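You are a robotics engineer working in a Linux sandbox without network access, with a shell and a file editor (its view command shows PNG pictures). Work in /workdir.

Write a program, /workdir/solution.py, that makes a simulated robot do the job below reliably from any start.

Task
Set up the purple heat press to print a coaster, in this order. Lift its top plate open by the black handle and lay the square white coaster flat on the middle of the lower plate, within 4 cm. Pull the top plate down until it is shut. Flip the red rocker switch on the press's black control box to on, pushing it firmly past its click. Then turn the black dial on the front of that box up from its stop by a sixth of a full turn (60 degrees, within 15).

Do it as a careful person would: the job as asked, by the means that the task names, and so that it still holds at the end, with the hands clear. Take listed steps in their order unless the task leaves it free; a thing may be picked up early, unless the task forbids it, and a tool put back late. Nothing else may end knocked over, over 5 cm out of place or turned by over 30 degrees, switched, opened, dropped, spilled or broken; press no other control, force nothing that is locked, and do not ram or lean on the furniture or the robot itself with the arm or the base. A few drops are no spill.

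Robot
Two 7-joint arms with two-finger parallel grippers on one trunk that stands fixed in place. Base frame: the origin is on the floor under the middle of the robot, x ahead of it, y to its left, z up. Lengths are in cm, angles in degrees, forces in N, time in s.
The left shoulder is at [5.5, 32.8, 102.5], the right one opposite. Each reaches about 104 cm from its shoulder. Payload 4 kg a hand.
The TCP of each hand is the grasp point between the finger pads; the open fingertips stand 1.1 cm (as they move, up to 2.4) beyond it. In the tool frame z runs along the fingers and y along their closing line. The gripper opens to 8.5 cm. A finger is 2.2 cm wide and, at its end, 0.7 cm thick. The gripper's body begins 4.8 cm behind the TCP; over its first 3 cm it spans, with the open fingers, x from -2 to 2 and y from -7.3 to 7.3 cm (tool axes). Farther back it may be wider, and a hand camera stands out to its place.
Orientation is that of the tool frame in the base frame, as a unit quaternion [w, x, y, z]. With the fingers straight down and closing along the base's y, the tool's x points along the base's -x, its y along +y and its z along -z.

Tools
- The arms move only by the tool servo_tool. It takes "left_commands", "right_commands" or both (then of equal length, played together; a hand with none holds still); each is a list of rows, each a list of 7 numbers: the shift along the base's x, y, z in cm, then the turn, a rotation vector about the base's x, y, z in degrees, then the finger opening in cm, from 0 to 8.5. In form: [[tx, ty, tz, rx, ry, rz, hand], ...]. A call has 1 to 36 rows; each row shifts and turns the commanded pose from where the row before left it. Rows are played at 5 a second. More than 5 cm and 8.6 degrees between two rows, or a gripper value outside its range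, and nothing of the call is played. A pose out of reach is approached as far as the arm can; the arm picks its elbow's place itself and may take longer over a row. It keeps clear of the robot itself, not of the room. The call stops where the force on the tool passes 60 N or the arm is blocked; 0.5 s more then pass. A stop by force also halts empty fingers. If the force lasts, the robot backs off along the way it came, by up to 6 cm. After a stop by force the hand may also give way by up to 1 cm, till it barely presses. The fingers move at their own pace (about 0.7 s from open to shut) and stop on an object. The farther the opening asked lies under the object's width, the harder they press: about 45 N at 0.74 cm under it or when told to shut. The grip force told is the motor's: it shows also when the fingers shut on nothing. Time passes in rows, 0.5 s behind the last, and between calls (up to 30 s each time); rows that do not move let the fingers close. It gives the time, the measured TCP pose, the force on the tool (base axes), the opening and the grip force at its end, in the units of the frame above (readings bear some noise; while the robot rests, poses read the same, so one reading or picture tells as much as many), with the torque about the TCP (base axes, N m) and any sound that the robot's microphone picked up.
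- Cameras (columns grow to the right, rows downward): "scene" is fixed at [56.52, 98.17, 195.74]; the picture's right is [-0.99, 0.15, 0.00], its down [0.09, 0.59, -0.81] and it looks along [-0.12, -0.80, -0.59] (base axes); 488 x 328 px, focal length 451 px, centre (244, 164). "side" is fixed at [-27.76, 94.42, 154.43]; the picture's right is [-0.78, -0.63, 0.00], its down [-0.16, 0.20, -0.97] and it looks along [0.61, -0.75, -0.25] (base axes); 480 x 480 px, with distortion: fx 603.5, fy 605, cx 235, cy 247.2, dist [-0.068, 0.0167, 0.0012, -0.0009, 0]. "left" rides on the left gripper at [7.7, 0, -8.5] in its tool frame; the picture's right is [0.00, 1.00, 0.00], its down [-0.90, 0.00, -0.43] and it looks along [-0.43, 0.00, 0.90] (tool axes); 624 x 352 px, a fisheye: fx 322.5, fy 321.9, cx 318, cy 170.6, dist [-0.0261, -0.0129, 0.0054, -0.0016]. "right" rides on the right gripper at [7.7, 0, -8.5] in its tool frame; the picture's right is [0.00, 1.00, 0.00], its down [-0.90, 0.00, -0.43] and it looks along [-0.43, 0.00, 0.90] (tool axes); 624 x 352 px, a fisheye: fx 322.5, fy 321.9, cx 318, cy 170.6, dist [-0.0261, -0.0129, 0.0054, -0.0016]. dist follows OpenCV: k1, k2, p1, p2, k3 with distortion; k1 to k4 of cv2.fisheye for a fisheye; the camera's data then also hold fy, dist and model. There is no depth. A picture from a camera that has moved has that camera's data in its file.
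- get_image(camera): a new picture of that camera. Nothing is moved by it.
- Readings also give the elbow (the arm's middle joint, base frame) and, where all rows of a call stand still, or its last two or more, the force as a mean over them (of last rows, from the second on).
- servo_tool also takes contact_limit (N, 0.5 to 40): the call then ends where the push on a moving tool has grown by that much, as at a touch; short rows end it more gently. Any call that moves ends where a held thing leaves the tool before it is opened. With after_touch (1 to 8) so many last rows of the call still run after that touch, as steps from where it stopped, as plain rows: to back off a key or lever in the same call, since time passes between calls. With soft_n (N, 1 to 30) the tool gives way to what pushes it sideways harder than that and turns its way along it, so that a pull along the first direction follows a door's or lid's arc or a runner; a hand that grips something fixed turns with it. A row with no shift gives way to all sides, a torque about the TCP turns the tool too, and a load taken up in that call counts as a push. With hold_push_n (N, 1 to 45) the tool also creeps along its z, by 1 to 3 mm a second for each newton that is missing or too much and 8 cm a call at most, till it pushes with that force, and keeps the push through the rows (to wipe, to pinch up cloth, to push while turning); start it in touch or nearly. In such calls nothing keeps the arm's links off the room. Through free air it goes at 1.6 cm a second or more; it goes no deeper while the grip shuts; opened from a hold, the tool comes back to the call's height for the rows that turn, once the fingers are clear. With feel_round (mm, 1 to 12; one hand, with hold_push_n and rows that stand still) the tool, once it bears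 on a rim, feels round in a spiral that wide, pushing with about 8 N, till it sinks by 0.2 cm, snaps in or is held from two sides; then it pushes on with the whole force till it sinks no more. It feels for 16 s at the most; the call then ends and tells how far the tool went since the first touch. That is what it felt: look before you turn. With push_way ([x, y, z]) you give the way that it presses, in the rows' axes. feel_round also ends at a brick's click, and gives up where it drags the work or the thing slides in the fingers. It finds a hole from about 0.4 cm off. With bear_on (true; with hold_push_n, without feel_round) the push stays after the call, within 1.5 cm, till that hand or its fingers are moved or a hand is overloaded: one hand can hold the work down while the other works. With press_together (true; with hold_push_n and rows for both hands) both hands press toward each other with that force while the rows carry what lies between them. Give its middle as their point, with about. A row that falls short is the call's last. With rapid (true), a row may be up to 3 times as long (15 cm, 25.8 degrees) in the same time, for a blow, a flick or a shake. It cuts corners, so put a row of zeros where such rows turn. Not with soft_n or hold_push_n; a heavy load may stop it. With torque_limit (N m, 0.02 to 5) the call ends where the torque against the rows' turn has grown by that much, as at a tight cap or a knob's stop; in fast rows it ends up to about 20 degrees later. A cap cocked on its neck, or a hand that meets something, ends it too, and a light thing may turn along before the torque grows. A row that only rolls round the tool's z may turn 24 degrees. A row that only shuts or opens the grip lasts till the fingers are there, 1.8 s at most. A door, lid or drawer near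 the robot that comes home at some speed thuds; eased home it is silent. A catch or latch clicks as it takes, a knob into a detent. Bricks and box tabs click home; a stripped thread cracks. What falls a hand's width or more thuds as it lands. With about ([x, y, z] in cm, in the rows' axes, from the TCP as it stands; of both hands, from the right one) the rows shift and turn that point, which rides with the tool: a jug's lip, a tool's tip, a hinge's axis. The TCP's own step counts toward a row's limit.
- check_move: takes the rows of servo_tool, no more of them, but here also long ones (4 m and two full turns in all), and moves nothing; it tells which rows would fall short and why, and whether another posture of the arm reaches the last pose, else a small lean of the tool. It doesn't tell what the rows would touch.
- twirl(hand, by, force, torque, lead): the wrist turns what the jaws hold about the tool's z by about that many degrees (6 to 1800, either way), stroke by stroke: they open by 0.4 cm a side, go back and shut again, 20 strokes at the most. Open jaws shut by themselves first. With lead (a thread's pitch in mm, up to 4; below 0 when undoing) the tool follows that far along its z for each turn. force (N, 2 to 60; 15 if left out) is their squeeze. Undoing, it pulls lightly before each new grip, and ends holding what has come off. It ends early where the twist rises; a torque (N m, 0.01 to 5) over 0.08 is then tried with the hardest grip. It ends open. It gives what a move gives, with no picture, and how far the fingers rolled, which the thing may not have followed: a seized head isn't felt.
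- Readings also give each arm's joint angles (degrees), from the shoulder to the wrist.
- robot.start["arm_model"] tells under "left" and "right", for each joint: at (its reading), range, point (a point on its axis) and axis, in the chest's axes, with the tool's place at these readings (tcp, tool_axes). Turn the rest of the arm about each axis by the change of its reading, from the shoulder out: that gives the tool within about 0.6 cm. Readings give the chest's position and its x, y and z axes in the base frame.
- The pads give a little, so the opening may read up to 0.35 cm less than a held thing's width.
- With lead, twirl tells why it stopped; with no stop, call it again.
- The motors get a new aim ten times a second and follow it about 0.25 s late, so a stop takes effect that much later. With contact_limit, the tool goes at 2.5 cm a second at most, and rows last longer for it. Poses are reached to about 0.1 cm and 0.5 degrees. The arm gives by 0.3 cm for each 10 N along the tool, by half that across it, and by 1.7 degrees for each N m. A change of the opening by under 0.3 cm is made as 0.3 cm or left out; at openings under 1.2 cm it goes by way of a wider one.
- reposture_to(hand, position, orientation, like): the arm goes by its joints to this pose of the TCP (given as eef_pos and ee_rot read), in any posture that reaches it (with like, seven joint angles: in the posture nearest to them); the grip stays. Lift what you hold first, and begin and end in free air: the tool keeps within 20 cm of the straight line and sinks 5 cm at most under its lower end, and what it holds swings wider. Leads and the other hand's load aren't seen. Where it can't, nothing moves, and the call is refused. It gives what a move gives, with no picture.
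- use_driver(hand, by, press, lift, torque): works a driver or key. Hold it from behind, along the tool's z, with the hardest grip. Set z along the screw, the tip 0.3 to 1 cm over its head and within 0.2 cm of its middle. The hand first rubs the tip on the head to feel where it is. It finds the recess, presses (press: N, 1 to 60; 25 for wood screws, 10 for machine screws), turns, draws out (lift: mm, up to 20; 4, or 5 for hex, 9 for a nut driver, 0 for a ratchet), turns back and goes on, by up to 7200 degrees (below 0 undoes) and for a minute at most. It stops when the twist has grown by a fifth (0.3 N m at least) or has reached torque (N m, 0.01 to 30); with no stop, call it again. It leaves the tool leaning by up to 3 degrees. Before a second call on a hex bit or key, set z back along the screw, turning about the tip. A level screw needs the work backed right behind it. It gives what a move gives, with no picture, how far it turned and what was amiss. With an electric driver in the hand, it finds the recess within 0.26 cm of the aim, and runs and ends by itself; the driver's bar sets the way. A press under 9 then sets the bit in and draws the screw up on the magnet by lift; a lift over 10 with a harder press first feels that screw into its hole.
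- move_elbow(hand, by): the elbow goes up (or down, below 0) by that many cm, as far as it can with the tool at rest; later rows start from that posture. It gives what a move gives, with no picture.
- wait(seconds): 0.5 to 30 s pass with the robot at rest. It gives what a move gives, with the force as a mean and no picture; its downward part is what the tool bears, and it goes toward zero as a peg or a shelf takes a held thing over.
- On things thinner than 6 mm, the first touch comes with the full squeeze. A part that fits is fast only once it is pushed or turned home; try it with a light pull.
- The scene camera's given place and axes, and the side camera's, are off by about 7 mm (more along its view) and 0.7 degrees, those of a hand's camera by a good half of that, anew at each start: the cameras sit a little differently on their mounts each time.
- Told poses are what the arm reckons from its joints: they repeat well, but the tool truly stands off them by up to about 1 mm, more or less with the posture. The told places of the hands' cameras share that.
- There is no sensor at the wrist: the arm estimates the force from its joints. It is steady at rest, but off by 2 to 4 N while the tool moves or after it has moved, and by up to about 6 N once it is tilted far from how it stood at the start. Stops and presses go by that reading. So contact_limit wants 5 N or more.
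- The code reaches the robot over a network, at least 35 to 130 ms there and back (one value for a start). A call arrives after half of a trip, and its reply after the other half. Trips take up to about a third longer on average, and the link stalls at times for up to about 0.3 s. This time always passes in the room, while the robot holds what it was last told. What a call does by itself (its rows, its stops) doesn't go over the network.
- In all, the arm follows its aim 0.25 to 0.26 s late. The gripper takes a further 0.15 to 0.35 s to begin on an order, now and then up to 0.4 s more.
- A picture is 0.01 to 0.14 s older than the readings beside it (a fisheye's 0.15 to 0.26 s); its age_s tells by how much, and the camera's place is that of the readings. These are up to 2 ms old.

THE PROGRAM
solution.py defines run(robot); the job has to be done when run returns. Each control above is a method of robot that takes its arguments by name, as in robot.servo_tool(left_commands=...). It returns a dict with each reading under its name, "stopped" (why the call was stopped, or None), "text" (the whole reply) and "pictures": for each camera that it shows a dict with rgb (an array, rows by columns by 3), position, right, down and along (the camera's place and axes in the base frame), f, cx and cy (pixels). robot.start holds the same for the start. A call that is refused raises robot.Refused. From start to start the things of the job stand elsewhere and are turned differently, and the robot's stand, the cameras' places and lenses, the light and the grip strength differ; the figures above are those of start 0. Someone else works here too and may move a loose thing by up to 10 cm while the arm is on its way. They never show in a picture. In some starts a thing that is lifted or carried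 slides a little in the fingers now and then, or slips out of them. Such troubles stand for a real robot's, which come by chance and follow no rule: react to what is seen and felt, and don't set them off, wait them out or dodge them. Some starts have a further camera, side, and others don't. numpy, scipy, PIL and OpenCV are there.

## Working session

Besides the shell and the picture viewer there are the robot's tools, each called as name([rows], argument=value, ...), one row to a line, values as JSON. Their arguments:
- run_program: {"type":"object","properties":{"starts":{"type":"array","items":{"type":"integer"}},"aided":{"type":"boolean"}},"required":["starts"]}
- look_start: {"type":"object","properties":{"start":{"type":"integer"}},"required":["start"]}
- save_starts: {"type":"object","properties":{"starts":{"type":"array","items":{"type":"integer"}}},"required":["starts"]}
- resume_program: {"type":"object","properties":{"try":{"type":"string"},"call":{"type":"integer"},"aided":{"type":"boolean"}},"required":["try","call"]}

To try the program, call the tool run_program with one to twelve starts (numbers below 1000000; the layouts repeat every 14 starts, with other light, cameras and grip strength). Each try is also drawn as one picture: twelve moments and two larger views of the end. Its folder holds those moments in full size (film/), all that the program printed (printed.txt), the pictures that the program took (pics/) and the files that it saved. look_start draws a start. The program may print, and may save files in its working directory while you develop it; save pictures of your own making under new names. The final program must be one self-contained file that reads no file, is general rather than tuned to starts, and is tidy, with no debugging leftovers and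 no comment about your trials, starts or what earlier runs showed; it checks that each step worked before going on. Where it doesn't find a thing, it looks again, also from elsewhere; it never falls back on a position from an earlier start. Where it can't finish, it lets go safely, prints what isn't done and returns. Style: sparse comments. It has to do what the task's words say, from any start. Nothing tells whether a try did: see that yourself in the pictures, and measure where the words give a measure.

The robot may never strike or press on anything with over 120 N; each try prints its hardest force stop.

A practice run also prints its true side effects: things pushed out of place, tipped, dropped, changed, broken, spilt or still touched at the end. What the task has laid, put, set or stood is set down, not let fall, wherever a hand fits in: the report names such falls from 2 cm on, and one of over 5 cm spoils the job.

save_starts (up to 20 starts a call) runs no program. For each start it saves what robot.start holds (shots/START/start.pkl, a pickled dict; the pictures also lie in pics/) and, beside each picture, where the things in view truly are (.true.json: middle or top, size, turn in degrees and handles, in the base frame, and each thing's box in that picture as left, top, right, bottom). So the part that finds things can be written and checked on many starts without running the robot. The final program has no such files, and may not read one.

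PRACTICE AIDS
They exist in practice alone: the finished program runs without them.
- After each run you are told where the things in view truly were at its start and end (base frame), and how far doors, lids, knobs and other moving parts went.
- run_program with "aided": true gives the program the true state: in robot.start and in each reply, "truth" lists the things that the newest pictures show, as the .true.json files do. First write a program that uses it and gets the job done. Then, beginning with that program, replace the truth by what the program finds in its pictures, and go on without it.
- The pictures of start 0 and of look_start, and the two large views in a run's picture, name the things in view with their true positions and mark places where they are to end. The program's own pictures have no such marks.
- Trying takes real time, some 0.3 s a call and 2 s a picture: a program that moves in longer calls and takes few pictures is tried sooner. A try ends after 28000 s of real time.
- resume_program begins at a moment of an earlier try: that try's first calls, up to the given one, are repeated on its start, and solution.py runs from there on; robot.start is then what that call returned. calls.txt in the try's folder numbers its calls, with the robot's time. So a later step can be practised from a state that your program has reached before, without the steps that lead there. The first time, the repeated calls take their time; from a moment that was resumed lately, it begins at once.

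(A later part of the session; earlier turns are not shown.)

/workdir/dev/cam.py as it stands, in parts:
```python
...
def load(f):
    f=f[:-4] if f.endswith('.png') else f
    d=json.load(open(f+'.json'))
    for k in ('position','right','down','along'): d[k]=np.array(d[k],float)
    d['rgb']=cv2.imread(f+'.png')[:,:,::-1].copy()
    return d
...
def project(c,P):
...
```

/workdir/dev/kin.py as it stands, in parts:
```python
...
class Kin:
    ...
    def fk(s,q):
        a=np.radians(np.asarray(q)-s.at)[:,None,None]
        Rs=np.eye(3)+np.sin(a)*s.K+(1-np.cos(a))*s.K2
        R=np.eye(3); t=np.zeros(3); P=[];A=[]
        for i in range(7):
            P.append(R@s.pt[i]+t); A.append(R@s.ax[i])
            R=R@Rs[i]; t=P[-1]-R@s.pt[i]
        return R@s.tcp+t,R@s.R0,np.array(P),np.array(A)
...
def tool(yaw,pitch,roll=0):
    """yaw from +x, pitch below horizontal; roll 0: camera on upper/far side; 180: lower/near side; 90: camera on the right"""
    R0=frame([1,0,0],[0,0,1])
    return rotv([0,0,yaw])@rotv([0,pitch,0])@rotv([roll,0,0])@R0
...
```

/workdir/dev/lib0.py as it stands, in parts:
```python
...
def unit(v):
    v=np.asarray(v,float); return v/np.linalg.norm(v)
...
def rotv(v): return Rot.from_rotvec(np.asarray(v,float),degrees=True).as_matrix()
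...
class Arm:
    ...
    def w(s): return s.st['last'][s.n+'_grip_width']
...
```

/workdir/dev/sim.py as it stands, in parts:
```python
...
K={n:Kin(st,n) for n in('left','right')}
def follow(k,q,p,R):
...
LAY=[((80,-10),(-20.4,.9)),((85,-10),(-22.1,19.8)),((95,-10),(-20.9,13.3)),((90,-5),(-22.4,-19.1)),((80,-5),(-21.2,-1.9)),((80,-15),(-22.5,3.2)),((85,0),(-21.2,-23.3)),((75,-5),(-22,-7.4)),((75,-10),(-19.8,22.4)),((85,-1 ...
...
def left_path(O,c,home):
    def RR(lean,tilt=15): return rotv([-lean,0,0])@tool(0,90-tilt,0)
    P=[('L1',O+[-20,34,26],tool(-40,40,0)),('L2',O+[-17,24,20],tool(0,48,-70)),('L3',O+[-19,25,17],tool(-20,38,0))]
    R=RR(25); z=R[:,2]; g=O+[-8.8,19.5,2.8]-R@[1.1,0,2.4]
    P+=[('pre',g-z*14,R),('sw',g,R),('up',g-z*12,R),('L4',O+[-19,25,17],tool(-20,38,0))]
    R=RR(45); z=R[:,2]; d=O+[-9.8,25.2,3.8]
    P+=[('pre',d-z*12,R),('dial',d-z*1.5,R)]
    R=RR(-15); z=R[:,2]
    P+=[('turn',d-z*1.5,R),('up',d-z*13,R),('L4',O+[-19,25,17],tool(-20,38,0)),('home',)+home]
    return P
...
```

```bash
cd /workdir; cat > dev/sim3.py <<'E'
from sim import *
from scipy.optimize import least_squares
def solve(k,n,p,R,nom,wt):
    nom=np.array(nom,float)*([1]*7 if n=='right' else [-1,1,-1,1,-1,1,-1])
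    def res(q):
        p1,R1,_,_=k.fk(q)
        return np.r_[p1-p,Rot.from_matrix(R1@R.T).as_rotvec()*30,(q-nom)*wt]
    r=least_squares(res,nom,bounds=(k.lo+8,k.hi-8),x_scale=30,xtol=1e-4,ftol=1e-5)
    return r.x,np.abs(r.fun[:6]).max()
def trial3(n,home,path,nom,wt,fix,verbose=False,lays=LAY):
    k=K[n]; worst=[]; devs=[]
    for (px,py),(cx,cy) in lays:
        O=np.array([px-18,py,90.]); q,_=solve(k,n,*home,nom,wt); w=(999,'',0); q2=999; dv=(0,'')
        for name,p,R in path(O,O+[cx,cy,.25],home):
            p=np.array(p,float); dev=0
            if name in fix:
                q1,e=solve(k,n,p,R,nom,wt); p0=k.fk(q)[0]
                if e>.3: print('miss',name,px,py,e)
                u=unit(p-p0)
                for t in (.25,.5,.75):
                    v=k.fk(q+(q1-q)*t)[0]-p0; v-=u*(v@u); dev=max(dev,np.linalg.norm(v))
                q=q1; m=np.minimum(q-k.lo,k.hi-q)
            else: q,m=follow(k,q,p,R)
            q2=min(q2,abs(q[1])); dv=max(dv,(round(dev,1),name))
            if m.min()<w[0]: w=(round(m.min()),name,int(m.argmin())+1)
            if verbose: print(f'{name:7s}',q,'dev %.1f'%dev,k.fk(q)[2][3])
        worst.append(w+(round(q2),px,py)); devs.append((float(dv[0]),dv[1]))
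    return sorted(worst)[:6],sorted(devs)[-3:]
if __name__=='__main__':
    n=sys.argv[1]
    home=(np.array([38.,-35,130]),tool(35,26,0)) if n=='right' else (np.array([38.,35,130]),tool(-45,26,0))
    path=right_path if n=='right' else left_path
    fix=('R1','R2','R3','C1','out','D1','H1','home','L1','L2','L3','L4','pre')
    for nom,wt in (([-45,50,-45,90,0,60,0],np.array([1,1,1,.3,.5,.7,.3])*.003),([-30,45,-30,90,0,60,0],np.array([1,1.5,1,.3,.5,1,.3])*.003)):
        print(trial3(n,home,path,nom,wt,fix))
    if len(sys.argv)>2:
        trial3(n,home,path,nom,wt,fix,True,[LAY[int(sys.argv[2])]])
E
cd dev; python3 sim3.py right 12; python3 sim3.py left 12
```

```text
([(-89, 'D3', 5, 1, 75, -10), (-89, 'D3', 5, 8, 75, -10), (-89, 'D3', 5, 8, 75, -10), (-40, 'D3', 5, 6, 75, -5), (-12, 'D3', 7, 7, 80, -10), (-12, 'D3', 7, 7, 80, -10)], [(20.3, 'H1'), (20.3, 'H1'), (20.3, 'H1')])
([(-62, 'D3', 5, 1, 75, -10), (-62, 'D3', 5, 1, 75, -10), (-62, 'D3', 5, 1, 75, -10), (-32, 'D3', 5, 4, 75, -5), (-5, 'D3', 7, 5, 80, -10), (-5, 'D3', 7, 6, 80, -10)], [(22.1, 'H1'), (22.1, 'H1'), (22.1, 'H1')])
R1      [-53. -15.  10. 110. -50.  97. 102.] dev 0.3 [ -1. -25. 143.]
R2      [ -14.    3.  -50.   74.    5.   86. -124.] dev 5.1 [  7. -34. 145.]
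at      [  -9.   13.  -49.   87.   15.   67. -131.] dev 0.0 [ 15. -35. 144.]
open    [  -7.   15.  -49.   78.   16.   74. -130.] dev 0.0 [ 16. -35. 143.]
open    [  -6.   15.  -48.   71.   20.   76. -129.] dev 0.0 [ 16. -35. 143.]
open    [  -2.   17.  -47.   62.   27.   75. -127.] dev 0.0 [ 18. -34. 143.]
open    [   2.   21.  -45.   55.   34.   71. -126.] dev 0.0 [ 21. -33. 142.]
away    [ -16.   -1.  -46.   67.   13.   73. -117.] dev 0.0 [  5. -33. 145.]
R3      [-33. -35.   6. 118. -42.  82.  73.] dev 4.8 [-15. -20. 137.]
C1      [-24. -20. -13. 125. -38.  65.  79.] dev 1.1 [ -7. -28. 142.]
C2      [-16.   2. -26. 142. -60.  24.  98.] dev 0.0 [  7. -34. 145.]
drag    [-42.  10.  -3. 131. -43.  50. 126.] dev 0.0 [ 11. -38. 144.]
C4      [-47.  -1.   2. 116. -32.  76. 116.] dev 0.0 [  5. -33. 145.]
out     [-78.  26. -13.  97. -31.  94.  92.] dev 0.9 [  9. -51. 140.]
turned  [-74.  58.  -8.  92. -38. 111.  66.] dev 0.0 [ 16. -67. 125.]
P1      [-72.  66.  -8.  95. -37. 102.  73.] dev 0.0 [ 18. -70. 120.]
in      [-68.  65. -10. 105. -41.  92.  76.] dev 0.0 [ 20. -68. 121.]
up      [-66.  48. -13. 112. -48.  97.  67.] dev 0.0 [ 18. -62. 131.]
lay     [-46.  55. -20. 103. -66.  83.  62.] dev 0.0 [ 29. -58. 127.]
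back    [-53.  56. -17.  97. -59.  92.  59.] dev 0.0 [ 27. -61. 126.]
up      [-66.  23. -19. 111. -58.  84.  89.] dev 0.0 [ 12. -48. 141.]
D1      [-35. -17. -12. 130. -63.  45.  86.] dev 2.4 [ -5. -26. 143.]
D2      [ -23.    6.  -25.  132. -113.   17.  131.] dev 0.0 [ 10. -35. 144.]
drag2   [  32.   12.    7.  123. -175.    8.  173.] dev 0.0 [ 14. -29. 144.]
D3      [  -9.  -15.  -27.  130. -222.  -15.  220.] dev 0.0 [ -5. -32. 143.]
H1      [ -63.   -7.  -86.   59.    2.   81. -112.] dev 22.1 [  2. -28. 144.]
at2     [-121.  -25. -112.   55.  -31.   72.  -91.] dev 0.0 [ 14. -17. 140.]
close   [-113.  -21. -110.   62.  -26.   76.  -94.] dev 0.0 [ 11. -18. 141.]
close   [-107.  -19. -109.   71.  -24.   78.  -96.] dev 0.0 [  9. -19. 142.]
close   [-106.  -19. -110.   78.  -24.   78.  -95.] dev 0.0 [  9. -19. 142.]
close   [-101.  -18. -109.   87.  -23.   70.  -96.] dev 0.0 [  7. -20. 142.]
H2      [ -86.   -8. -103.   73.  -10.   87. -108.] dev 0.0 [  4. -27. 144.]
home    [-49. -16.   9. 105. -61.  93.  90.] dev 4.8 [ -2. -25. 143.]
miss L3 75 -5 1.2036162302196416
miss L4 75 -5 1.2036162302196416
miss L4 75 -5 1.2036162302196416
miss L3 75 -10 0.4971288123571836
miss L4 75 -10 0.4971288123571836
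miss L4 75 -10 0.4971288123571836
miss L3 75 -10 0.4971288123571836
miss L4 75 -10 0.4971288123571836
miss L4 75 -10 0.4971288123571836
miss L3 75 -10 0.4971288123571836
miss L4 75 -10 0.4971288123571836
miss L4 75 -10 0.4971288123571836
([(8, 'L3', 4, 0, 75, -10), (8, 'L3', 4, 0, 75, -10), (8, 'L3', 4, 0, 75, -10), (8, 'L3', 4, 1, 75, -5), (8, 'L3', 4, 5, 80, -10), (8, 'L3', 4, 5, 80, -10)], [(18.9, 'pre'), (18.9, 'pre'), (18.9, 'pre')])
miss L3 75 -5 1.2045439295904141
miss L4 75 -5 1.2045439295904141
miss L4 75 -5 1.2045439295904141
miss L3 75 -10 0.49828633668952343
miss L4 75 -10 0.49828633668952343
miss L4 75 -10 0.49828633668952343
miss L3 75 -10 0.49828633668952343
miss L4 75 -10 0.49828633668952343
miss L4 75 -10 0.49828633668952343
miss L3 75 -10 0.49828633668952343
miss L4 75 -10 0.49828633668952343
miss L4 75 -10 0.49828633668952343
([(8, 'L3', 4, 0, 75, -5), (8, 'L3', 4, 1, 75, -10), (8, 'L3', 4, 1, 75, -10), (8, 'L3', 4, 1, 75, -10), (8, 'L3', 4, 6, 80, -5), (9, 'L4', 4, 0, 75, -15)], [(18.9, 'home'), (19.5, 'home'), (19.5, 'home')])
L1      [ 12. -27.  20. 124. -35.  51.  63.] dev 1.0 [-12.  38. 140.]
L2      [  52.   -8.   -2.  119.   44.   51. -147.] dev 7.3 [  3.  38. 144.]
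miss L3 75 -10 0.49828633668952343
L3      [-29. -32. -40. 137. -61.  26.  51.] dev 5.1 [-14.  23. 138.]
pre     [ 32.  -1.  24. 111. -26.  54.   1.] dev 4.8 [  6.  34. 145.]
sw      [ 32.  15.  19. 118. -47.  34.  18.] dev 0.0 [ 16.  28. 143.]
up      [ 33.   1.  24. 113. -28.  50.   3.] dev 0.0 [  7.  33. 145.]
miss L4 75 -10 0.49828633668952343
L4      [-29. -32. -40. 137. -61.  26.  51.] dev 4.9 [-14.  23. 138.]
pre     [ 16.  14.  45. 120. -60.  73.  54.] dev 2.9 [ 16.  31. 143.]
dial    [ 22.  24.  38. 125. -76.  64.  62.] dev 0.0 [ 22.  27. 141.]
turn    [ 80.  31.  62. 103. -10.  52. -16.] dev 0.0 [ 11.  11. 138.]
up      [ 90.  24.  69.  91.  -3.  71. -22.] dev 0.0 [  7.  15. 141.]
miss L4 75 -10 0.49828633668952343
L4      [-29. -32. -40. 137. -61.  26.  51.] dev 6.0 [-14.  23. 138.]
home    [  1. -16.  45. 101. -53.  88.  88.] dev 6.3 [ -5.  34. 143.]
```

```bash
cd /workdir/dev; python3 - <<'E'
s=open('sim3.py').read()
s=s.replace("""        p1,R1,_,_=k.fk(q)
        return np.r_[p1-p,Rot.from_matrix(R1@R.T).as_rotvec()*30,(q-nom)*wt]""","""        p1,R1,P,_=k.fk(q)
        return np.r_[p1-p,Rot.from_matrix(R1@R.T).as_rotvec()*30,(P[3]-wt*[1,1 if n=='right' else -1,1])*.01]""")
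s=s.replace("""(([-45,50,-45,90,0,60,0],np.array([1,1,1,.3,.5,.7,.3])*.003),([-30,45,-30,90,0,60,0],np.array([1,1.5,1,.3,.5,1,.3])*.003))""","""(([-60,50,-60,90,0,60,0],np.array([15,-68,122.])),([-60,50,-60,90,0,60,0],np.array([20,-55,135.])),([-60,50,-60,90,0,60,0],np.array([20,-62,130.])))""")
open('sim3.py','w').write(s)
s=open('sim.py').read()
s=s.replace("tool(-20,38,0)","tool(-30,42,0)")
open('sim.py','w').write(s)
E
python3 sim3.py right 12; python3 sim3.py left 12
```

```text
([(-11, 'close', 3, 14, 95, 0), (-1, 'close', 3, 9, 95, -10), (-1, 'close', 3, 10, 90, -5), (-1, 'close', 3, 12, 85, 0), (2, 'drag', 4, 3, 75, -5), (3, 'drag', 4, 0, 75, -10)], [(24.0, 'R3'), (24.0, 'R3'), (27.6, 'C1')])
([(-16, 'turned', 6, 14, 75, -15), (-12, 'turned', 6, 0, 75, -10), (-12, 'turned', 6, 0, 75, -10), (-12, 'turned', 6, 0, 75, -10), (-12, 'turned', 6, 1, 80, -15), (-12, 'turned', 6, 1, 80, -15)], [(31.3, 'D1'), (31.3, 'D1'), (32.8, 'D1')])
([(-16, 'turned', 6, 27, 75, -15), (-11, 'close', 3, 14, 95, 0), (-10, 'turned', 6, 0, 75, -10), (-10, 'turned', 6, 0, 75, -10), (-10, 'turned', 6, 0, 75, -10), (-7, 'turned', 6, 1, 80, -15)], [(31.8, 'D1'), (31.8, 'D1'), (32.2, 'D1')])
R1      [ -79.   71. -167.  110.   52.   93.  -26.] dev 0.1 [ 11. -72. 116.]
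R2      [-138.   -1. -167.   75.    1.   86. -117.] dev 10.6 [  5. -31. 145.]
at      [-141.   -9. -165.   88.   -3.   66. -113.] dev 0.0 [ 10. -28. 144.]
open    [-142.  -10. -165.   79.   -4.   73. -111.] dev 0.0 [ 11. -27. 144.]
open    [-142.  -10. -164.   72.   -1.   73. -111.] dev 0.0 [ 11. -27. 144.]
open    [-144.  -13. -164.   63.    0.   71. -109.] dev 0.0 [ 13. -26. 143.]
open    [-146.  -17. -163.   55.    0.   66. -106.] dev 0.0 [ 15. -25. 143.]
away    [-137.    1. -165.   68.   12.   72. -114.] dev 0.0 [  4. -32. 145.]
R3      [ -87.   54. -167.  118.   44.   80.  -41.] dev 6.3 [  6. -67. 127.]
C1      [ -65.   54. -140.  125.   47.   71.  -29.] dev 1.0 [ 19. -64. 128.]
C2      [ -51.   52. -109.  141.   76.   47.  -47.] dev 0.0 [ 25. -60. 129.]
drag    [ -85.   79. -119.  130.   60.   72.    4.] dev 0.0 [  8. -74. 111.]
C4      [ -91.   71. -134.  115.   43.   86.   12.] dev 0.0 [  3. -73. 116.]
out     [-48.  26.  30.  98. -39. 104. 107.] dev 13.6 [ 18. -48. 140.]
turned  [-53.  60.  27.  93. -45. 127.  87.] dev 0.0 [ 28. -62. 124.]
P1      [-51.  68.  24.  95. -47. 119.  93.] dev 0.0 [ 30. -64. 118.]
in      [-46.  66.  23. 106. -50. 112.  96.] dev 0.0 [ 33. -61. 119.]
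up      [-40.  48.  25. 113. -53. 117.  85.] dev 0.0 [ 30. -54. 130.]
lay     [-21.  53.  17. 104. -79. 109.  70.] dev 0.0 [ 37. -46. 128.]
back    [-29.  55.  20.  98. -73. 115.  69.] dev 0.0 [ 36. -50. 126.]
up      [-30.  23.  29. 112. -65. 101.  97.] dev 0.0 [ 20. -42. 141.]
D1      [ -72.   60. -139.  130.   77.   69.  -57.] dev 31.8 [ 16. -68. 124.]
D2      [ -54.   64. -112.  131.  104.   63.  -70.] dev 0.0 [ 27. -64. 122.]
drag2   [ -27.   58. -100.  122.  110.   69.  -84.] dev 0.0 [ 37. -50. 125.]
D3      [ -43.   48. -128.  129.   88.   75.  -84.] dev 0.0 [ 27. -55. 131.]
H1      [-110.   -0. -147.   60.   16.   81. -120.] dev 9.4 [  5. -32. 145.]
at2     [-134.  -19. -142.   55.  -11.   67. -100.] dev 0.0 [ 14. -22. 142.]
close   [-129.  -15. -142.   62.   -8.   72. -104.] dev 0.0 [ 12. -23. 143.]
close   [-126.  -12. -142.   71.   -8.   74. -106.] dev 0.0 [ 10. -25. 144.]
close   [-126.  -12. -143.   78.  -10.   74. -106.] dev 0.0 [ 10. -25. 144.]
close   [-123.  -10. -143.   87.   -8.   66. -108.] dev 0.0 [  9. -26. 144.]
H2      [-119.   -3. -145.   73.   -2.   86. -115.] dev 0.0 [  6. -30. 144.]
home    [ -75.   67. -167.  104.   62.   88.  -29.] dev 7.0 [ 14. -71. 119.]
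([(8, 'L1', 3, 14, 80, -5), (8, 'L1', 3, 21, 75, -5), (8, 'L2', 1, 0, 80, -15), (8, 'L2', 1, 0, 80, -15), (8, 'L2', 1, 0, 85, -10), (8, 'L2', 1, 0, 85, -10)], [(24.8, 'L2'), (25.0, 'L1'), (25.4, 'L4')])
([(8, 'L1', 3, 13, 75, -5), (8, 'L1', 3, 14, 80, -5), (8, 'L2', 1, 0, 80, -15), (8, 'L2', 1, 0, 80, -15), (8, 'L2', 1, 0, 85, -10), (8, 'L2', 1, 0, 85, -10)], [(25.0, 'home'), (28.4, 'home'), (30.8, 'home')])
([(8, 'L1', 3, 14, 80, -5), (8, 'L1', 3, 17, 75, -5), (8, 'L2', 1, 0, 80, -15), (8, 'L2', 1, 0, 80, -15), (8, 'L2', 1, 0, 85, -10), (8, 'L2', 1, 0, 85, -10)], [(24.6, 'L2'), (26.2, 'home'), (28.3, 'L1')])
L1      [108. -62.  23. 124.  57.  78. -43.] dev 1.8 [ 18.  68. 123.]
L2      [ 167.   19.  134.  120.   16.   38. -115.] dev 12.6 [ -7.  28. 142.]
L3      [ 48. -21.  13. 137.  27.  17. -26.] dev 7.6 [ -3.  44. 142.]
pre     [123. -46.  63. 112.  45.  65. -71.] dev 5.7 [ 23.  58. 132.]
sw      [140. -48.  88. 119.  63.  45. -83.] dev 0.0 [ 30.  52. 131.]
up      [125. -46.  66. 113.  47.  61. -72.] dev 0.0 [ 24.  57. 132.]
L4      [ 48. -21.  13. 137.  27.  17. -26.] dev 5.3 [ -3.  44. 142.]
pre     [-76.  51. -97. 118.  19.  40. -28.] dev 13.4 [ 13.  65. 129.]
dial    [-57.  50. -80. 123.  24.  20. -32.] dev 0.0 [ 22.  60. 130.]
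turn    [  7.  29. -45. 101.  46.  67. -69.] dev 0.0 [ 26.  31. 140.]
up      [  9.  22. -50.  89.  38.  83. -62.] dev 0.0 [ 21.  31. 142.]
L4      [ 48. -21.  13. 137.  27.  17. -26.] dev 0.9 [ -3.  44. 142.]
home    [112. -71.   6. 100.  60.  98. -24.] dev 11.8 [ 22.  70. 116.]
```

```bash
cd /workdir; ls runs/011_start3/film; python3 -c "
import cv2,glob
for f in sorted(glob.glob('runs/011_start3/film/*')): print(f,cv2.imread(f).shape)" | tail -3
```

```text
00_0s.png
01_19s.png
02_32s.png
03_45s.png
04_56s.png
05_70s.png
06_87s.png
07_102s.png
08_118s.png
09_133s.png
10_150s.png
11_164s.png
runs/011_start3/film/09_133s.png (400, 640, 3)
runs/011_start3/film/10_150s.png (400, 640, 3)
runs/011_start3/film/11_164s.png (400, 640, 3)
```

View /workdir/runs/011_start3/film.png

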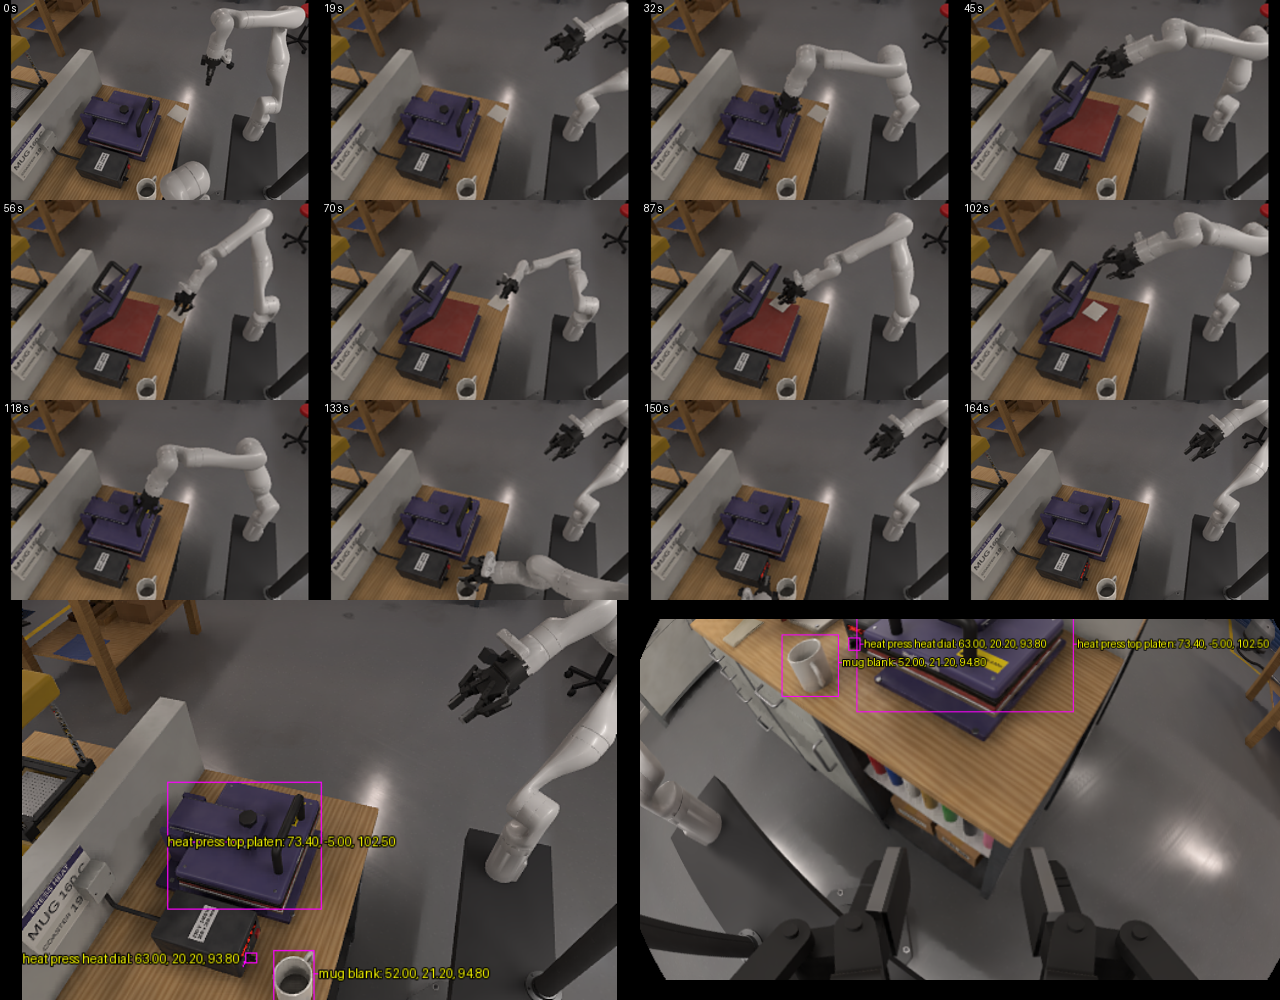

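```bash
cd /workdir/dev; cat > sim4.py <<'E'
from sim import *
import sim
def planar(k,n,p,R):
    S=k.pt[1]; up=np.linalg.norm(k.pt[3]-S); fore=np.linalg.norm(k.pt[5]-k.pt[3]); hand=np.linalg.norm(k.tcp-k.pt[5])
    v=p-hand*R[:,2]-S; d=np.clip(np.linalg.norm(v),25,up+fore-.5)
    az=np.degrees(np.arctan2(v[1],v[0]))
    q4=np.degrees(np.arccos((d*d-up*up-fore*fore)/(2*up*fore)))
    q2=np.degrees(np.arctan2(np.hypot(*v[:2]),v[2])-np.arccos((d*d+up*up-fore*fore)/(2*up*d)))
    a,b,c=Rot.from_matrix((rotv([0,0,az])@rotv([0,q2+q4,0])).T@R@rotv([0,0,180])).as_euler('ZYZ',degrees=True)
    return np.array([az,q2,0,q4,-a,b,-c])
if __name__=='__main__':
    k=K['right']; np.set_printoptions(precision=2)
    print(k.fk(np.zeros(7)))
    print(np.linalg.norm(k.pt[3]-k.pt[1]),np.linalg.norm(k.pt[5]-k.pt[3]),np.linalg.norm(k.tcp-k.pt[5]))
    for p,R in (([50,-20,100],tool(55,58,0)),([50,-40,100],tool(60,0,90))):
        q=planar(k,'right',np.array(p),R); print(q,k.fk(q)[0],Rot.from_matrix(k.fk(q)[1]@R.T).magnitude())
E
python3 sim4.py
```

```text
(array([  6.01, -32.88, 206.93]), array([[-1.,  0.,  0.],
       [-0., -1.,  0.],
       [ 0.,  0.,  1.]]), array([[  6.  , -33.02,  89.64],
       [  6.  , -33.56, 102.48],
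       [  6.  , -34.19, 123.52],
       [  6.01, -33.55, 144.56],
       [  6.  , -32.92, 165.39],
       [  6.  , -32.9 , 175.98],
       [  6.  , -32.88, 192.73]]), array([[ 0.,  0.,  1.],
       [ 0.,  1.,  0.],
       [ 0.,  0., -1.],
       [-0.,  1.,  0.],
       [-0.,  0., -1.],
       [-0.,  1.,  0.],
       [-0., -0., -1.]]))
42.08676038851173 31.43646926739706 30.950008077543362
[ -0.38  12.21   0.   111.33 -38.9   43.99  80.99] [ 50.52 -19.69 100.01] 0.00013748737606866703
[-49.17  50.72   0.   107.17 -72.15  97.1   69.01] [ 50.61 -39.77 100.01] 0.00013040211337718462
```

```bash
cd /workdir/dev; cat > sim5.py <<'E'
from sim4 import *
def right_path(O,c,home):
    px,py,pz=O+[18,0,12.5]; sh=np.array([5.5,-32.8,102.5])
    def hp(ang):
        a=np.radians(17.82+ang); return np.array([px-29.41*np.cos(a),py,pz+29.41*np.sin(a)])
    def ori(ang):
        for pitch in np.arange(78-.6*max(ang,8),20,-1.):
            R=tool(0,pitch,0)@rotv([8,0,0])@rotv([0,0,90])
            if np.linalg.norm(hp(ang)-31*R[:,2]-sh)<70: break
        return R
    def tip(c,R): return np.array([c[0],c[1],c[2]+.25])-R@[-1.1,0,2.3]
    P=[('R1',O+[-22,-24,32],tool(40,38,0))]
    R=ori(8); P+=[('R2',hp(0)-R[:,2]*12+[-3,0,0],R),('at',hp(0),R)]
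    P+=[('open',hp(a),ori(a)) for a in (8,20,35,50)]
    R=ori(50); P+=[('away',hp(50)-R[:,2]*6+[-10,-3,0],R),('R3',O+[-26,-14,28],tool(45,45,0))]
    R=tool(60,58,0); goal=O+[-20.5,-26.5,.25]
    P+=[('C1',tip(c,R)+[-3,-4,14],R),('C2',tip(c,R),R),('drag',tip(goal,R),R),('C4',tip(goal,R)+[-3,-4,12],R)]
    R=tool(PY,0,90); z=R[:,2]; g=goal-z*4.9
    P+=[('turned',g-z*6+[0,0,6],R),('P1',g-z*6,R),('in',g,R)]
    lay=O+[-3,-13.3,9.45]-z*4.9
    P+=[('up',g+[2,3,12],R),('lay',lay,R),('back',lay-z*6,R),('up',lay-z*6+[-2,0,6],R)]
    R=tool(DY,40,0); c=O+[-3,-12,9.45]
    P+=[('D1',tip(c,R)+[-6,-7,9],R),('D2',tip(c,R),R),('drag2',tip(O+[0,1.5,9.45],R),R),('D3',tip(O+[0,1.5,9.45],R)+[-7,-8,7],R),('D4',O+[-18,-10,22],R)]
    R=ori(49); P+=[('H1',hp(49)-R[:,2]*8+[-12,0,2],R),('at2',hp(49),R)]
    P+=[('close',hp(a),ori(a)) for a in (35,20,8,0)]
    R=ori(8); P+=[('H2',hp(0)-R[:,2]*12+[-2,0,0],R),('home',)+home]
    return P
def left_path(O,c,home):
    def RR(lean,tilt=15): return rotv([-lean,0,0])@tool(0,90-tilt,0)
    P=[('L1',O+[-20,34,26],tool(-40,42,0)),('L2',O+[-15,24,20],tool(-10,55,-70)),('L3',O+[-17,27,17],tool(-30,45,0))]
    R=RR(25); z=R[:,2]; g=O+[-8.8,19.5,2.8]-R@[1.1,0,2.4]
    P+=[('pre',g-z*14,R),('sw',g,R),('up',g-z*12,R),('L4',O+[-17,27,17],tool(-30,45,0))]
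    R=RR(45); z=R[:,2]; d=O+[-9.8,25.2,3.8]
    P+=[('pre',d-z*12,R),('dial',d-z*1.5,R)]
    R=RR(-15); z=R[:,2]
    P+=[('turn',d-z*1.5,R),('up',d-z*13,R),('L4',O+[-17,27,17],tool(-30,45,0)),('home',)+home]
    return P
def trial(n,home,path,fix,verbose=False,lays=LAY):
    k=K[n]; worst=[]; devs=[]
    for (px,py),(cx,cy) in lays:
        O=np.array([px-18,py,90.]); q=planar(k,n,*home); w=(999,'',0); q6=(999,''); dv=(0,'')
        for name,p,R in path(O,O+[cx,cy,.25],home):
            p=np.array(p,float); dev=0
            if name in fix:
                q1=planar(k,n,p,R); p0=k.fk(q)[0]
                u=unit(p-p0)
                for t in (.25,.5,.75):
                    v=k.fk(q+(q1-q)*t)[0]-p0; v-=u*(v@u); dev=max(dev,np.linalg.norm(v))
                q=q1; m=np.minimum(q-k.lo,k.hi-q)
            else: q,m=follow(k,q,p,R)
            q6=min(q6,(round(q[5]),name)); dv=max(dv,(round(dev,1),name))
            if m.min()<w[0]: w=(round(m.min()),name,int(m.argmin())+1)
            if verbose: print(f'{name:7s}',q,'dev %.1f'%dev,k.fk(q)[2][3])
        worst.append(w+(px,py,cy)); devs.append((float(dv[0]),dv[1])+q6)
    return sorted(worst)[:6],sorted(d[:2] for d in devs)[-3:],sorted(d[2:] for d in devs)[:3]
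PY,DY=65,55
if __name__=='__main__':
    n=sys.argv[1]
    home=(np.array([40.,-33,128]),tool(35,28,0)) if n=='right' else (np.array([40.,33,128]),tool(-40,28,0))
    path=right_path if n=='right' else left_path
    fix=('R1','R2','R3','C1','turned','D1','H1','home','L1','L2','L3','L4','pre')
    print(trial(n,home,path,()))
    print(trial(n,home,path,fix))
    if len(sys.argv)>2:
        trial(n,home,path,fix if len(sys.argv)>3 else (),True,[LAY[int(sys.argv[2])]])
E
python3 sim5.py right 12 1; python3 sim5.py left 12 1
```

```text
([(-50, 'up', 6, 75, -10, 22.4), (-45, 'P1', 1, 75, -10, 6.3), (-26, 'home', 3, 80, -10, 0.9), (-11, 'home', 3, 80, -5, -1.9), (-4, 'R2', 6, 75, -5, -7.4), (-1, 'R2', 6, 75, -10, -5.9)], [(0.0, 'up'), (0.0, 'up'), (0.0, 'up')], [(12, 'drag2'), (13, 'C2'), (14, 'C2')])
([(4, 'C2', 4, 75, -10, -5.9), (5, 'drag', 4, 75, -5, -7.4), (6, 'drag', 4, 75, -10, 6.3), (8, 'drag', 4, 75, -10, 22.4), (9, 'turned', 6, 75, -15, -24), (9, 'turned', 6, 80, -15, -12.8)], [(4.7, 'R3'), (5.9, 'R3'), (6.2, 'C1')], [(14, 'C2'), (15, 'C2'), (18, 'C2')])
R1      [-57. -16.   0. 109. -52.  93.  97.] dev 0.5 [ -1. -24. 143.]
R2      [  33.    1.    0.   75.    2.   86. -122.] dev 3.2 [  7. -33. 145.]
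at      [  31.    8.    1.   88.    1.   65. -119.] dev 0.0 [ 11. -30. 144.]
open    [  30.   10.    2.   79.    1.   73. -117.] dev 0.0 [ 12. -30. 144.]
open    [  31.   10.    2.   72.    4.   74. -117.] dev 0.0 [ 12. -30. 144.]
open    [  31.   12.    3.   63.    7.   72. -115.] dev 0.0 [ 14. -29. 144.]
open    [  29.   16.    5.   56.    9.   66. -113.] dev 0.0 [ 17. -28. 143.]
away    [  34.   -2.    2.   68.   14.   73. -118.] dev 0.0 [  5. -34. 145.]
R3      [-32. -28.   0. 117. -44.  81.  81.] dev 4.7 [-11. -23. 140.]
C1      [ -4. -16.   0. 124. -33.  61.  77.] dev 0.7 [ -6. -33. 143.]
C2      [  3.   3.  -4. 141. -59.  29. 104.] dev 0.0 [  8. -33. 145.]
drag    [-24.  12.  17. 130. -44.  56. 132.] dev 0.0 [ 14. -37. 144.]
C4      [-28.   0.  22. 115. -31.  79. 119.] dev 0.0 [  6. -34. 145.]
turned  [-72.  55.   0. 109. -44. 102.  79.] dev 2.5 [ 16. -66. 126.]
P1      [-73.  64.   1. 106. -43.  98.  83.] dev 0.0 [ 17. -69. 121.]
in      [-68.  63.  -2. 114. -47.  91.  87.] dev 0.0 [ 19. -68. 122.]
up      [-66.  44.  -5. 121. -53.  96.  76.] dev 0.0 [ 18. -60. 133.]
lay     [-45.  51. -14. 115. -77.  82.  74.] dev 0.0 [ 29. -56. 129.]
back    [-51.  51. -11. 113. -70.  88.  71.] dev 0.0 [ 26. -59. 129.]
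up      [-53.  42. -11. 116. -69.  91.  66.] dev 0.0 [ 22. -56. 134.]
D1      [-30.   6.   0. 110. -54.  70. 107.] dev 2.6 [  9. -36. 144.]
D2      [-21.  16.  -7. 116. -66.  50. 116.] dev 0.0 [ 17. -38. 143.]
drag2   [ -4.  19. -14. 112. -71.  32. 105.] dev 0.0 [ 20. -35. 142.]
D3      [-14.   4.  -7. 116. -60.  51.  99.] dev 0.0 [  9. -34. 144.]
D4      [-20. -12.  -1. 124. -55.  64.  98.] dev 0.0 [ -2. -31. 144.]
H1      [  41.   -0.    0.   60.   19.   83. -124.] dev 1.5 [  6. -33. 145.]
at2     [  30.   16.    6.   56.    8.   67. -113.] dev 0.0 [ 16. -28. 143.]
close   [  31.   12.    5.   63.    7.   72. -115.] dev 0.0 [ 14. -29. 144.]
close   [  32.   10.    4.   72.    4.   73. -117.] dev 0.0 [ 12. -30. 144.]
close   [  31.   10.    3.   79.    0.   73. -117.] dev 0.0 [ 12. -30. 144.]
close   [  32.    8.    2.   88.    1.   65. -119.] dev 0.0 [ 11. -30. 144.]
H2      [  34.    2.    2.   74.    2.   86. -121.] dev 0.0 [  7. -33. 145.]
home    [-52. -16.   0. 107. -62.  87.  89.] dev 4.2 [ -2. -24. 143.]
([(-56, 'home', 3, 75, -15, -24), (-55, 'home', 3, 75, -10, -5.9), (-55, 'home', 3, 75, -10, 6.3), (-55, 'home', 3, 75, -10, 22.4), (-50, 'home', 3, 80, -15, -12.8), (-50, 'home', 3, 80, -15, 3.2)], [(0.0, 'up'), (0.0, 'up'), (0.0, 'up')], [(14, 'dial'), (19, 'L4'), (19, 'L4')])
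([(11, 'L3', 4, 75, -10, -5.9), (11, 'L3', 4, 75, -10, 6.3), (11, 'L3', 4, 75, -10, 22.4), (11, 'L4', 4, 75, -5, -7.4), (13, 'L3', 4, 75, -15, -24), (16, 'L3', 4, 80, -10, -2.7)], [(31.5, 'L4'), (31.8, 'L4'), (31.8, 'L4')], [(16, 'L3'), (16, 'L3'), (18, 'L3')])
L1      [ 25. -24.   0. 122.  47.  66. -79.] dev 11.4 [ -9.  41. 141.]
L2      [-41.  -9.   0. 115. -24.  46. 114.] dev 8.7 [  1.  29. 144.]
L3      [-18. -18.   0. 134.  23.  21. -30.] dev 4.0 [ -7.  29. 142.]
pre     [ -8.  -1.   0. 111.  27.  54.  -1.] dev 2.4 [  5.  33. 145.]
sw      [  1.  16. -20. 117. -28.  27.   0.] dev 0.0 [ 18.  33. 143.]
up      [ -7.   2. -17. 111. -27.  50.   1.] dev 0.0 [  7.  34. 145.]
L4      [-18. -18.   0. 134.  23.  21. -30.] dev 24.6 [ -7.  29. 142.]
pre     [ 22.  11.   0. 120.  54.  64. -47.] dev 5.3 [ 14.  30. 144.]
dial    [-18.  22. -13. 124. -67.  45.  55.] dev 0.0 [ 21.  38. 142.]
turn    [ 47.  22.  12. 102.  20.  54. -46.] dev 0.0 [ 17.  22. 141.]
up      [ 52.  15.  10.  90.  19.  74. -45.] dev 0.0 [ 13.  25. 143.]
L4      [-18. -18.   0. 134.  23.  21. -30.] dev 18.8 [ -7.  29. 142.]
home    [ 55. -13.   0. 105.  62.  93. -94.] dev 3.6 [  1.  41. 143.]
```

```bash
cd /workdir/dev; python3 - <<'E'
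from sim4 import *
np.set_printoptions(precision=2)
k=K['left']; print(k.fk(np.zeros(7))); print(st['arm_model']['left'])
E
```

```text
(array([  5.99,  32.85, 206.94]), array([[-1., -0., -0.],
       [ 0., -1., -0.],
       [-0., -0.,  1.]]), array([[  6.  ,  32.98,  89.64],
       [  6.  ,  33.51, 102.48],
       [  6.01,  34.15, 123.52],
       [  6.  ,  33.53, 144.56],
       [  6.  ,  32.89, 165.4 ],
       [  6.  ,  32.87, 175.99],
       [  6.  ,  32.85, 192.73]]), array([[ 0.,  0., -1.],
       [ 0.,  1.,  0.],
       [ 0., -0.,  1.],
       [ 0.,  1.,  0.],
       [ 0.,  0.,  1.],
       [ 0.,  1.,  0.],
       [-0., -0.,  1.]]))
{'at': [110.5, -34.94, 65.43, 92.7, 32.15, 101.45, 137.42], 'range': [[-175.0, 175.0], [-126.0, 126.0], [-175.0, 175.0], [2.0, 145.0], [-175.0, 175.0], [-117.0, 117.0], [-175.0, 175.0]], 'point': [[6.0, 33.0, -12.84], [6.5, 32.81, 0.0], [11.32, 43.87, 17.25], [15.13, 54.81, 34.82], [29.76, 40.65, 39.31], [37.4, 33.62, 41.42], [37.41, 33.6, 24.68]], 'axis': [[0.0, 0.0, -1.0], [0.9366, -0.3503, 0.0], [0.2006, 0.5364, 0.8198], [0.6507, 0.5526, -0.5208], [0.7221, -0.6624, 0.1993], [0.6759, 0.737, 0.0008], [0.0012, 0.0, -1.0]], 'slides': [False, False, False, False, False, False, False], 'tcp': [37.42, 33.6, 10.47], 'tool_axes': [[-1.0, -0.001, -0.0012], [-0.001, 1.0, 0.0], [0.0012, 0.0, -1.0]]}
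```

```bash
cd /workdir/dev; sed -i 's/return np.array(\[az,q2,0,q4,-a,b,-c\])/s=1 if n=="right" else -1\n    return np.array([s*az,q2,0,q4,-s*a,b,-s*c])/' sim4.py; python3 sim5.py left 12 1; python3 sim5.py left 2 1; python3 sim5.py right 2 1
```

```text
([(10, 'L4', 4, 75, -5, -7.4), (11, 'L4', 4, 75, -10, -5.9), (11, 'L4', 4, 75, -10, 6.3), (11, 'L4', 4, 75, -10, 22.4), (14, 'pre', 1, 85, -10, -6), (14, 'pre', 1, 85, -10, 19.8)], [(0.0, 'up'), (0.0, 'up'), (0.0, 'up')], [(18, 'L4'), (18, 'L4'), (19, 'L3')])
([(11, 'L3', 4, 75, -10, -5.9), (11, 'L3', 4, 75, -10, 6.3), (11, 'L3', 4, 75, -10, 22.4), (11, 'L4', 4, 75, -5, -7.4), (13, 'L3', 4, 75, -15, -24), (16, 'L3', 4, 80, -10, -2.7)], [(7.9, 'home'), (7.9, 'home'), (9.5, 'home')], [(16, 'L3'), (16, 'L3'), (18, 'L3')])
L1      [-25. -24.   0. 122. -47.  66.  79.] dev 0.8 [-10.  26. 141.]
L2      [  41.   -9.    0.  115.   24.   46. -114.] dev 6.9 [  2.  38. 144.]
L3      [ 18. -18.   0. 134. -23.  21.  30.] dev 2.5 [ -6.  38. 142.]
pre     [  8.  -1.   0. 111. -27.  54.   1.] dev 0.4 [  5.  34. 145.]
sw      [ 12.  15.  -5. 118. -36.  29.   8.] dev 0.0 [ 17.  31. 143.]
up      [  9.   1.  -1. 112. -28.  50.   2.] dev 0.0 [  7.  33. 145.]
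L4      [ 18. -18.   0. 134. -23.  21.  30.] dev 0.3 [ -6.  38. 142.]
pre     [-22.  11.   0. 120. -54.  64.  47.] dev 3.6 [ 13.  36. 144.]
dial    [-13.  21.  -7. 124. -69.  47.  56.] dev 0.0 [ 21.  37. 142.]
turn    [ 50.  22.  16. 102.  18.  54. -44.] dev 0.0 [ 17.  21. 141.]
up      [ 55.  15.  15.  90.  18.  74. -44.] dev 0.0 [ 13.  24. 143.]
L4      [ 18. -18.   0. 134. -23.  21.  30.] dev 2.9 [ -6.  38. 142.]
home    [-55. -13.   0. 105. -62.  93.  94.] dev 3.6 [ -0.  25. 143.]
([(10, 'L4', 4, 75, -5, -7.4), (11, 'L4', 4, 75, -10, -5.9), (11, 'L4', 4, 75, -10, 6.3), (11, 'L4', 4, 75, -10, 22.4), (14, 'pre', 1, 85, -10, -6), (14, 'pre', 1, 85, -10, 19.8)], [(0.0, 'up'), (0.0, 'up'), (0.0, 'up')], [(18, 'L4'), (18, 'L4'), (19, 'L3')])
([(11, 'L3', 4, 75, -10, -5.9), (11, 'L3', 4, 75, -10, 6.3), (11, 'L3', 4, 75, -10, 22.4), (11, 'L4', 4, 75, -5, -7.4), (13, 'L3', 4, 75, -15, -24), (16, 'L3', 4, 80, -10, -2.7)], [(7.9, 'home'), (7.9, 'home'), (9.5, 'home')], [(16, 'L3'), (16, 'L3'), (18, 'L3')])
L1      [-10.   4.   0. 100. -47.  51.  73.] dev 2.5 [  9.  34. 144.]
L2      [ 22.  15.   0.  90.  11.  42. -88.] dev 3.4 [ 16.  29. 143.]
L3      [  8.  10.   0. 109. -41.  24.  54.] dev 2.4 [ 13.  33. 144.]
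pre     [  5.  25.   0.  77. -26.  62.   1.] dev 1.5 [ 24.  32. 141.]
sw      [ 10.  37.  -2.  80. -28.  46.   2.] dev 0.0 [ 31.  29. 136.]
up      [  6.  27.  -0.  77. -26.  60.   1.] dev 0.0 [ 25.  32. 140.]
L4      [  8.  10.   0. 109. -41.  24.  54.] dev 1.4 [ 13.  33. 144.]
pre     [-13.  33.   0.  84. -52.  66.  31.] dev 1.4 [ 28.  39. 138.]
dial    [ -6.  41.  -3.  85. -57.  55.  33.] dev 0.0 [ 33.  37. 134.]
turn    [ 41.  45.  32.  65.  -4.  65. -16.] dev 0.0 [ 29.  14. 132.]
up      [ 44.  40.  34.  54.  -2.  81. -17.] dev 0.0 [ 26.  14. 134.]
L4      [  8.  10.   0. 109. -41.  24.  54.] dev 2.1 [ 13.  33. 144.]
home    [-55. -13.   0. 105. -62.  93.  94.] dev 5.3 [ -0.  25. 143.]
([(-50, 'up', 6, 75, -10, 22.4), (-45, 'P1', 1, 75, -10, 6.3), (-26, 'home', 3, 80, -10, 0.9), (-11, 'home', 3, 80, -5, -1.9), (-4, 'R2', 6, 75, -5, -7.4), (-1, 'R2', 6, 75, -10, -5.9)], [(0.0, 'up'), (0.0, 'up'), (0.0, 'up')], [(12, 'drag2'), (13, 'C2'), (14, 'C2')])
([(4, 'C2', 4, 75, -10, -5.9), (5, 'drag', 4, 75, -5, -7.4), (6, 'drag', 4, 75, -10, 6.3), (8, 'drag', 4, 75, -10, 22.4), (9, 'turned', 6, 75, -15, -24), (9, 'turned', 6, 80, -15, -12.8)], [(4.7, 'R3'), (5.9, 'R3'), (6.2, 'C1')], [(14, 'C2'), (15, 'C2'), (18, 'C2')])
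R1      [-28.   5.   0.  91. -52.  69.  81.] dev 1.3 [  9. -35. 144.]
R2      [  21.   25.    0.   45.   -0.   89. -110.] dev 1.7 [ 23. -27. 141.]
at      [  20.   33.   -0.   53.   -1.   73. -109.] dev 0.0 [ 27. -26. 138.]
open    [  20.   36.    0.   39.   -1.   83. -108.] dev 0.0 [ 30. -25. 136.]
open    [  21.   34.    2.   39.    2.   75. -108.] dev 0.0 [ 28. -25. 137.]
open    [  22.   33.    3.   38.    5.   63. -107.] dev 0.0 [ 28. -25. 138.]
open    [  22.   35.    5.   40.    8.   46. -107.] dev 0.0 [ 29. -24. 137.]
away    [  28.   11.    8.   71.   14.   39. -113.] dev 0.0 [ 13. -30. 144.]
R3      [-12.  -1.   0.  99. -43.  61.  71.] dev 4.6 [  6. -33. 145.]
C1      [ 25.  18.   0.  89. -24.  49.  47.] dev 1.9 [ 18. -28. 142.]
C2      [ 24.  32.  -5.  95. -30.  28.  56.] dev 0.0 [ 26. -24. 138.]
drag    [-30.  31. -10.  98. -34.  52. 103.] dev 0.0 [ 24. -44. 139.]
C4      [-35.  22.  -8.  88. -31.  72.  98.] dev 0.0 [ 18. -42. 142.]
turned  [-51.  61.   0.  88. -67. 103.  61.] dev 3.3 [ 29. -62. 123.]
P1      [-51.  68.   1.  86. -66. 102.  66.] dev 0.0 [ 30. -64. 118.]
in      [-47.  66.  -2.  91. -70.  96.  69.] dev 0.0 [ 32. -61. 119.]
up      [-44.  52.  -4.  96. -74.  96.  58.] dev 0.0 [ 29. -56. 129.]
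lay     [-28.  61.  -8.  78. -86.  84.  48.] dev 0.0 [ 38. -51. 123.]
back    [-33.  61.  -7.  77. -83.  89.  48.] dev 0.0 [ 37. -54. 123.]
up      [-34.  54.  -7.  82. -82.  90.  45.] dev 0.0 [ 34. -53. 127.]
D1      [-18.  29.   0.  76. -53.  68.  92.] dev 3.0 [ 25. -40. 139.]
D2      [-11.  39.  -2.  77. -56.  54.  95.] dev 0.0 [ 32. -39. 135.]
drag2   [  3.  42.  -1.  71. -54.  46.  83.] dev 0.0 [ 34. -32. 134.]
D3      [ -5.  29.  -1.  81. -54.  54.  86.] dev 0.0 [ 26. -35. 139.]
D4      [-10.  15.  -1.  97. -55.  57.  91.] dev 0.0 [ 16. -35. 143.]
H1      [  28.   10.    0.   66.   21.   49. -119.] dev 2.0 [ 13. -30. 144.]
at2     [  19.   36.   -2.   38.   13.   49. -109.] dev 0.0 [ 29. -25. 137.]
close   [  19.   34.   -4.   38.   10.   64. -109.] dev 0.0 [ 28. -26. 138.]
close   [  18.   34.   -5.   39.    7.   76. -110.] dev 0.0 [ 28. -26. 137.]
close   [  17.   37.   -7.   39.    4.   83. -110.] dev 0.0 [ 30. -26. 136.]
close   [  17.   35.   -7.   47.    3.   79. -111.] dev 0.0 [ 29. -27. 137.]
H2      [  17.   26.   -7.   43.    4.   90. -111.] dev 0.0 [ 24. -28. 140.]
home    [-52. -16.   0. 107. -62.  87.  89.] dev 3.6 [ -2. -24. 143.]
```

```bash
cd /workdir
python3 - <<'E'
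import pickle,cv2,numpy as np,sys
sys.path.insert(0,'dev')
from cam import *
d=pickle.load(open('runs/011_start3/data.pkl','rb')); O=d['O']
ims=[]
for k in('L1','L2','L3','L4'):
    c=d['pics'][k]; u,v=project(c,O+[-8.5,23,4]).astype(int)
    ims.append(cv2.resize(c['rgb'][v-60:v+60,u-80:u+80,::-1],None,fx=4,fy=4,interpolation=cv2.INTER_CUBIC))
cv2.imwrite('view/a.png',np.vstack([np.hstack(ims[:2]),np.hstack(ims[2:])]))
E
```

```text
(no output)
```

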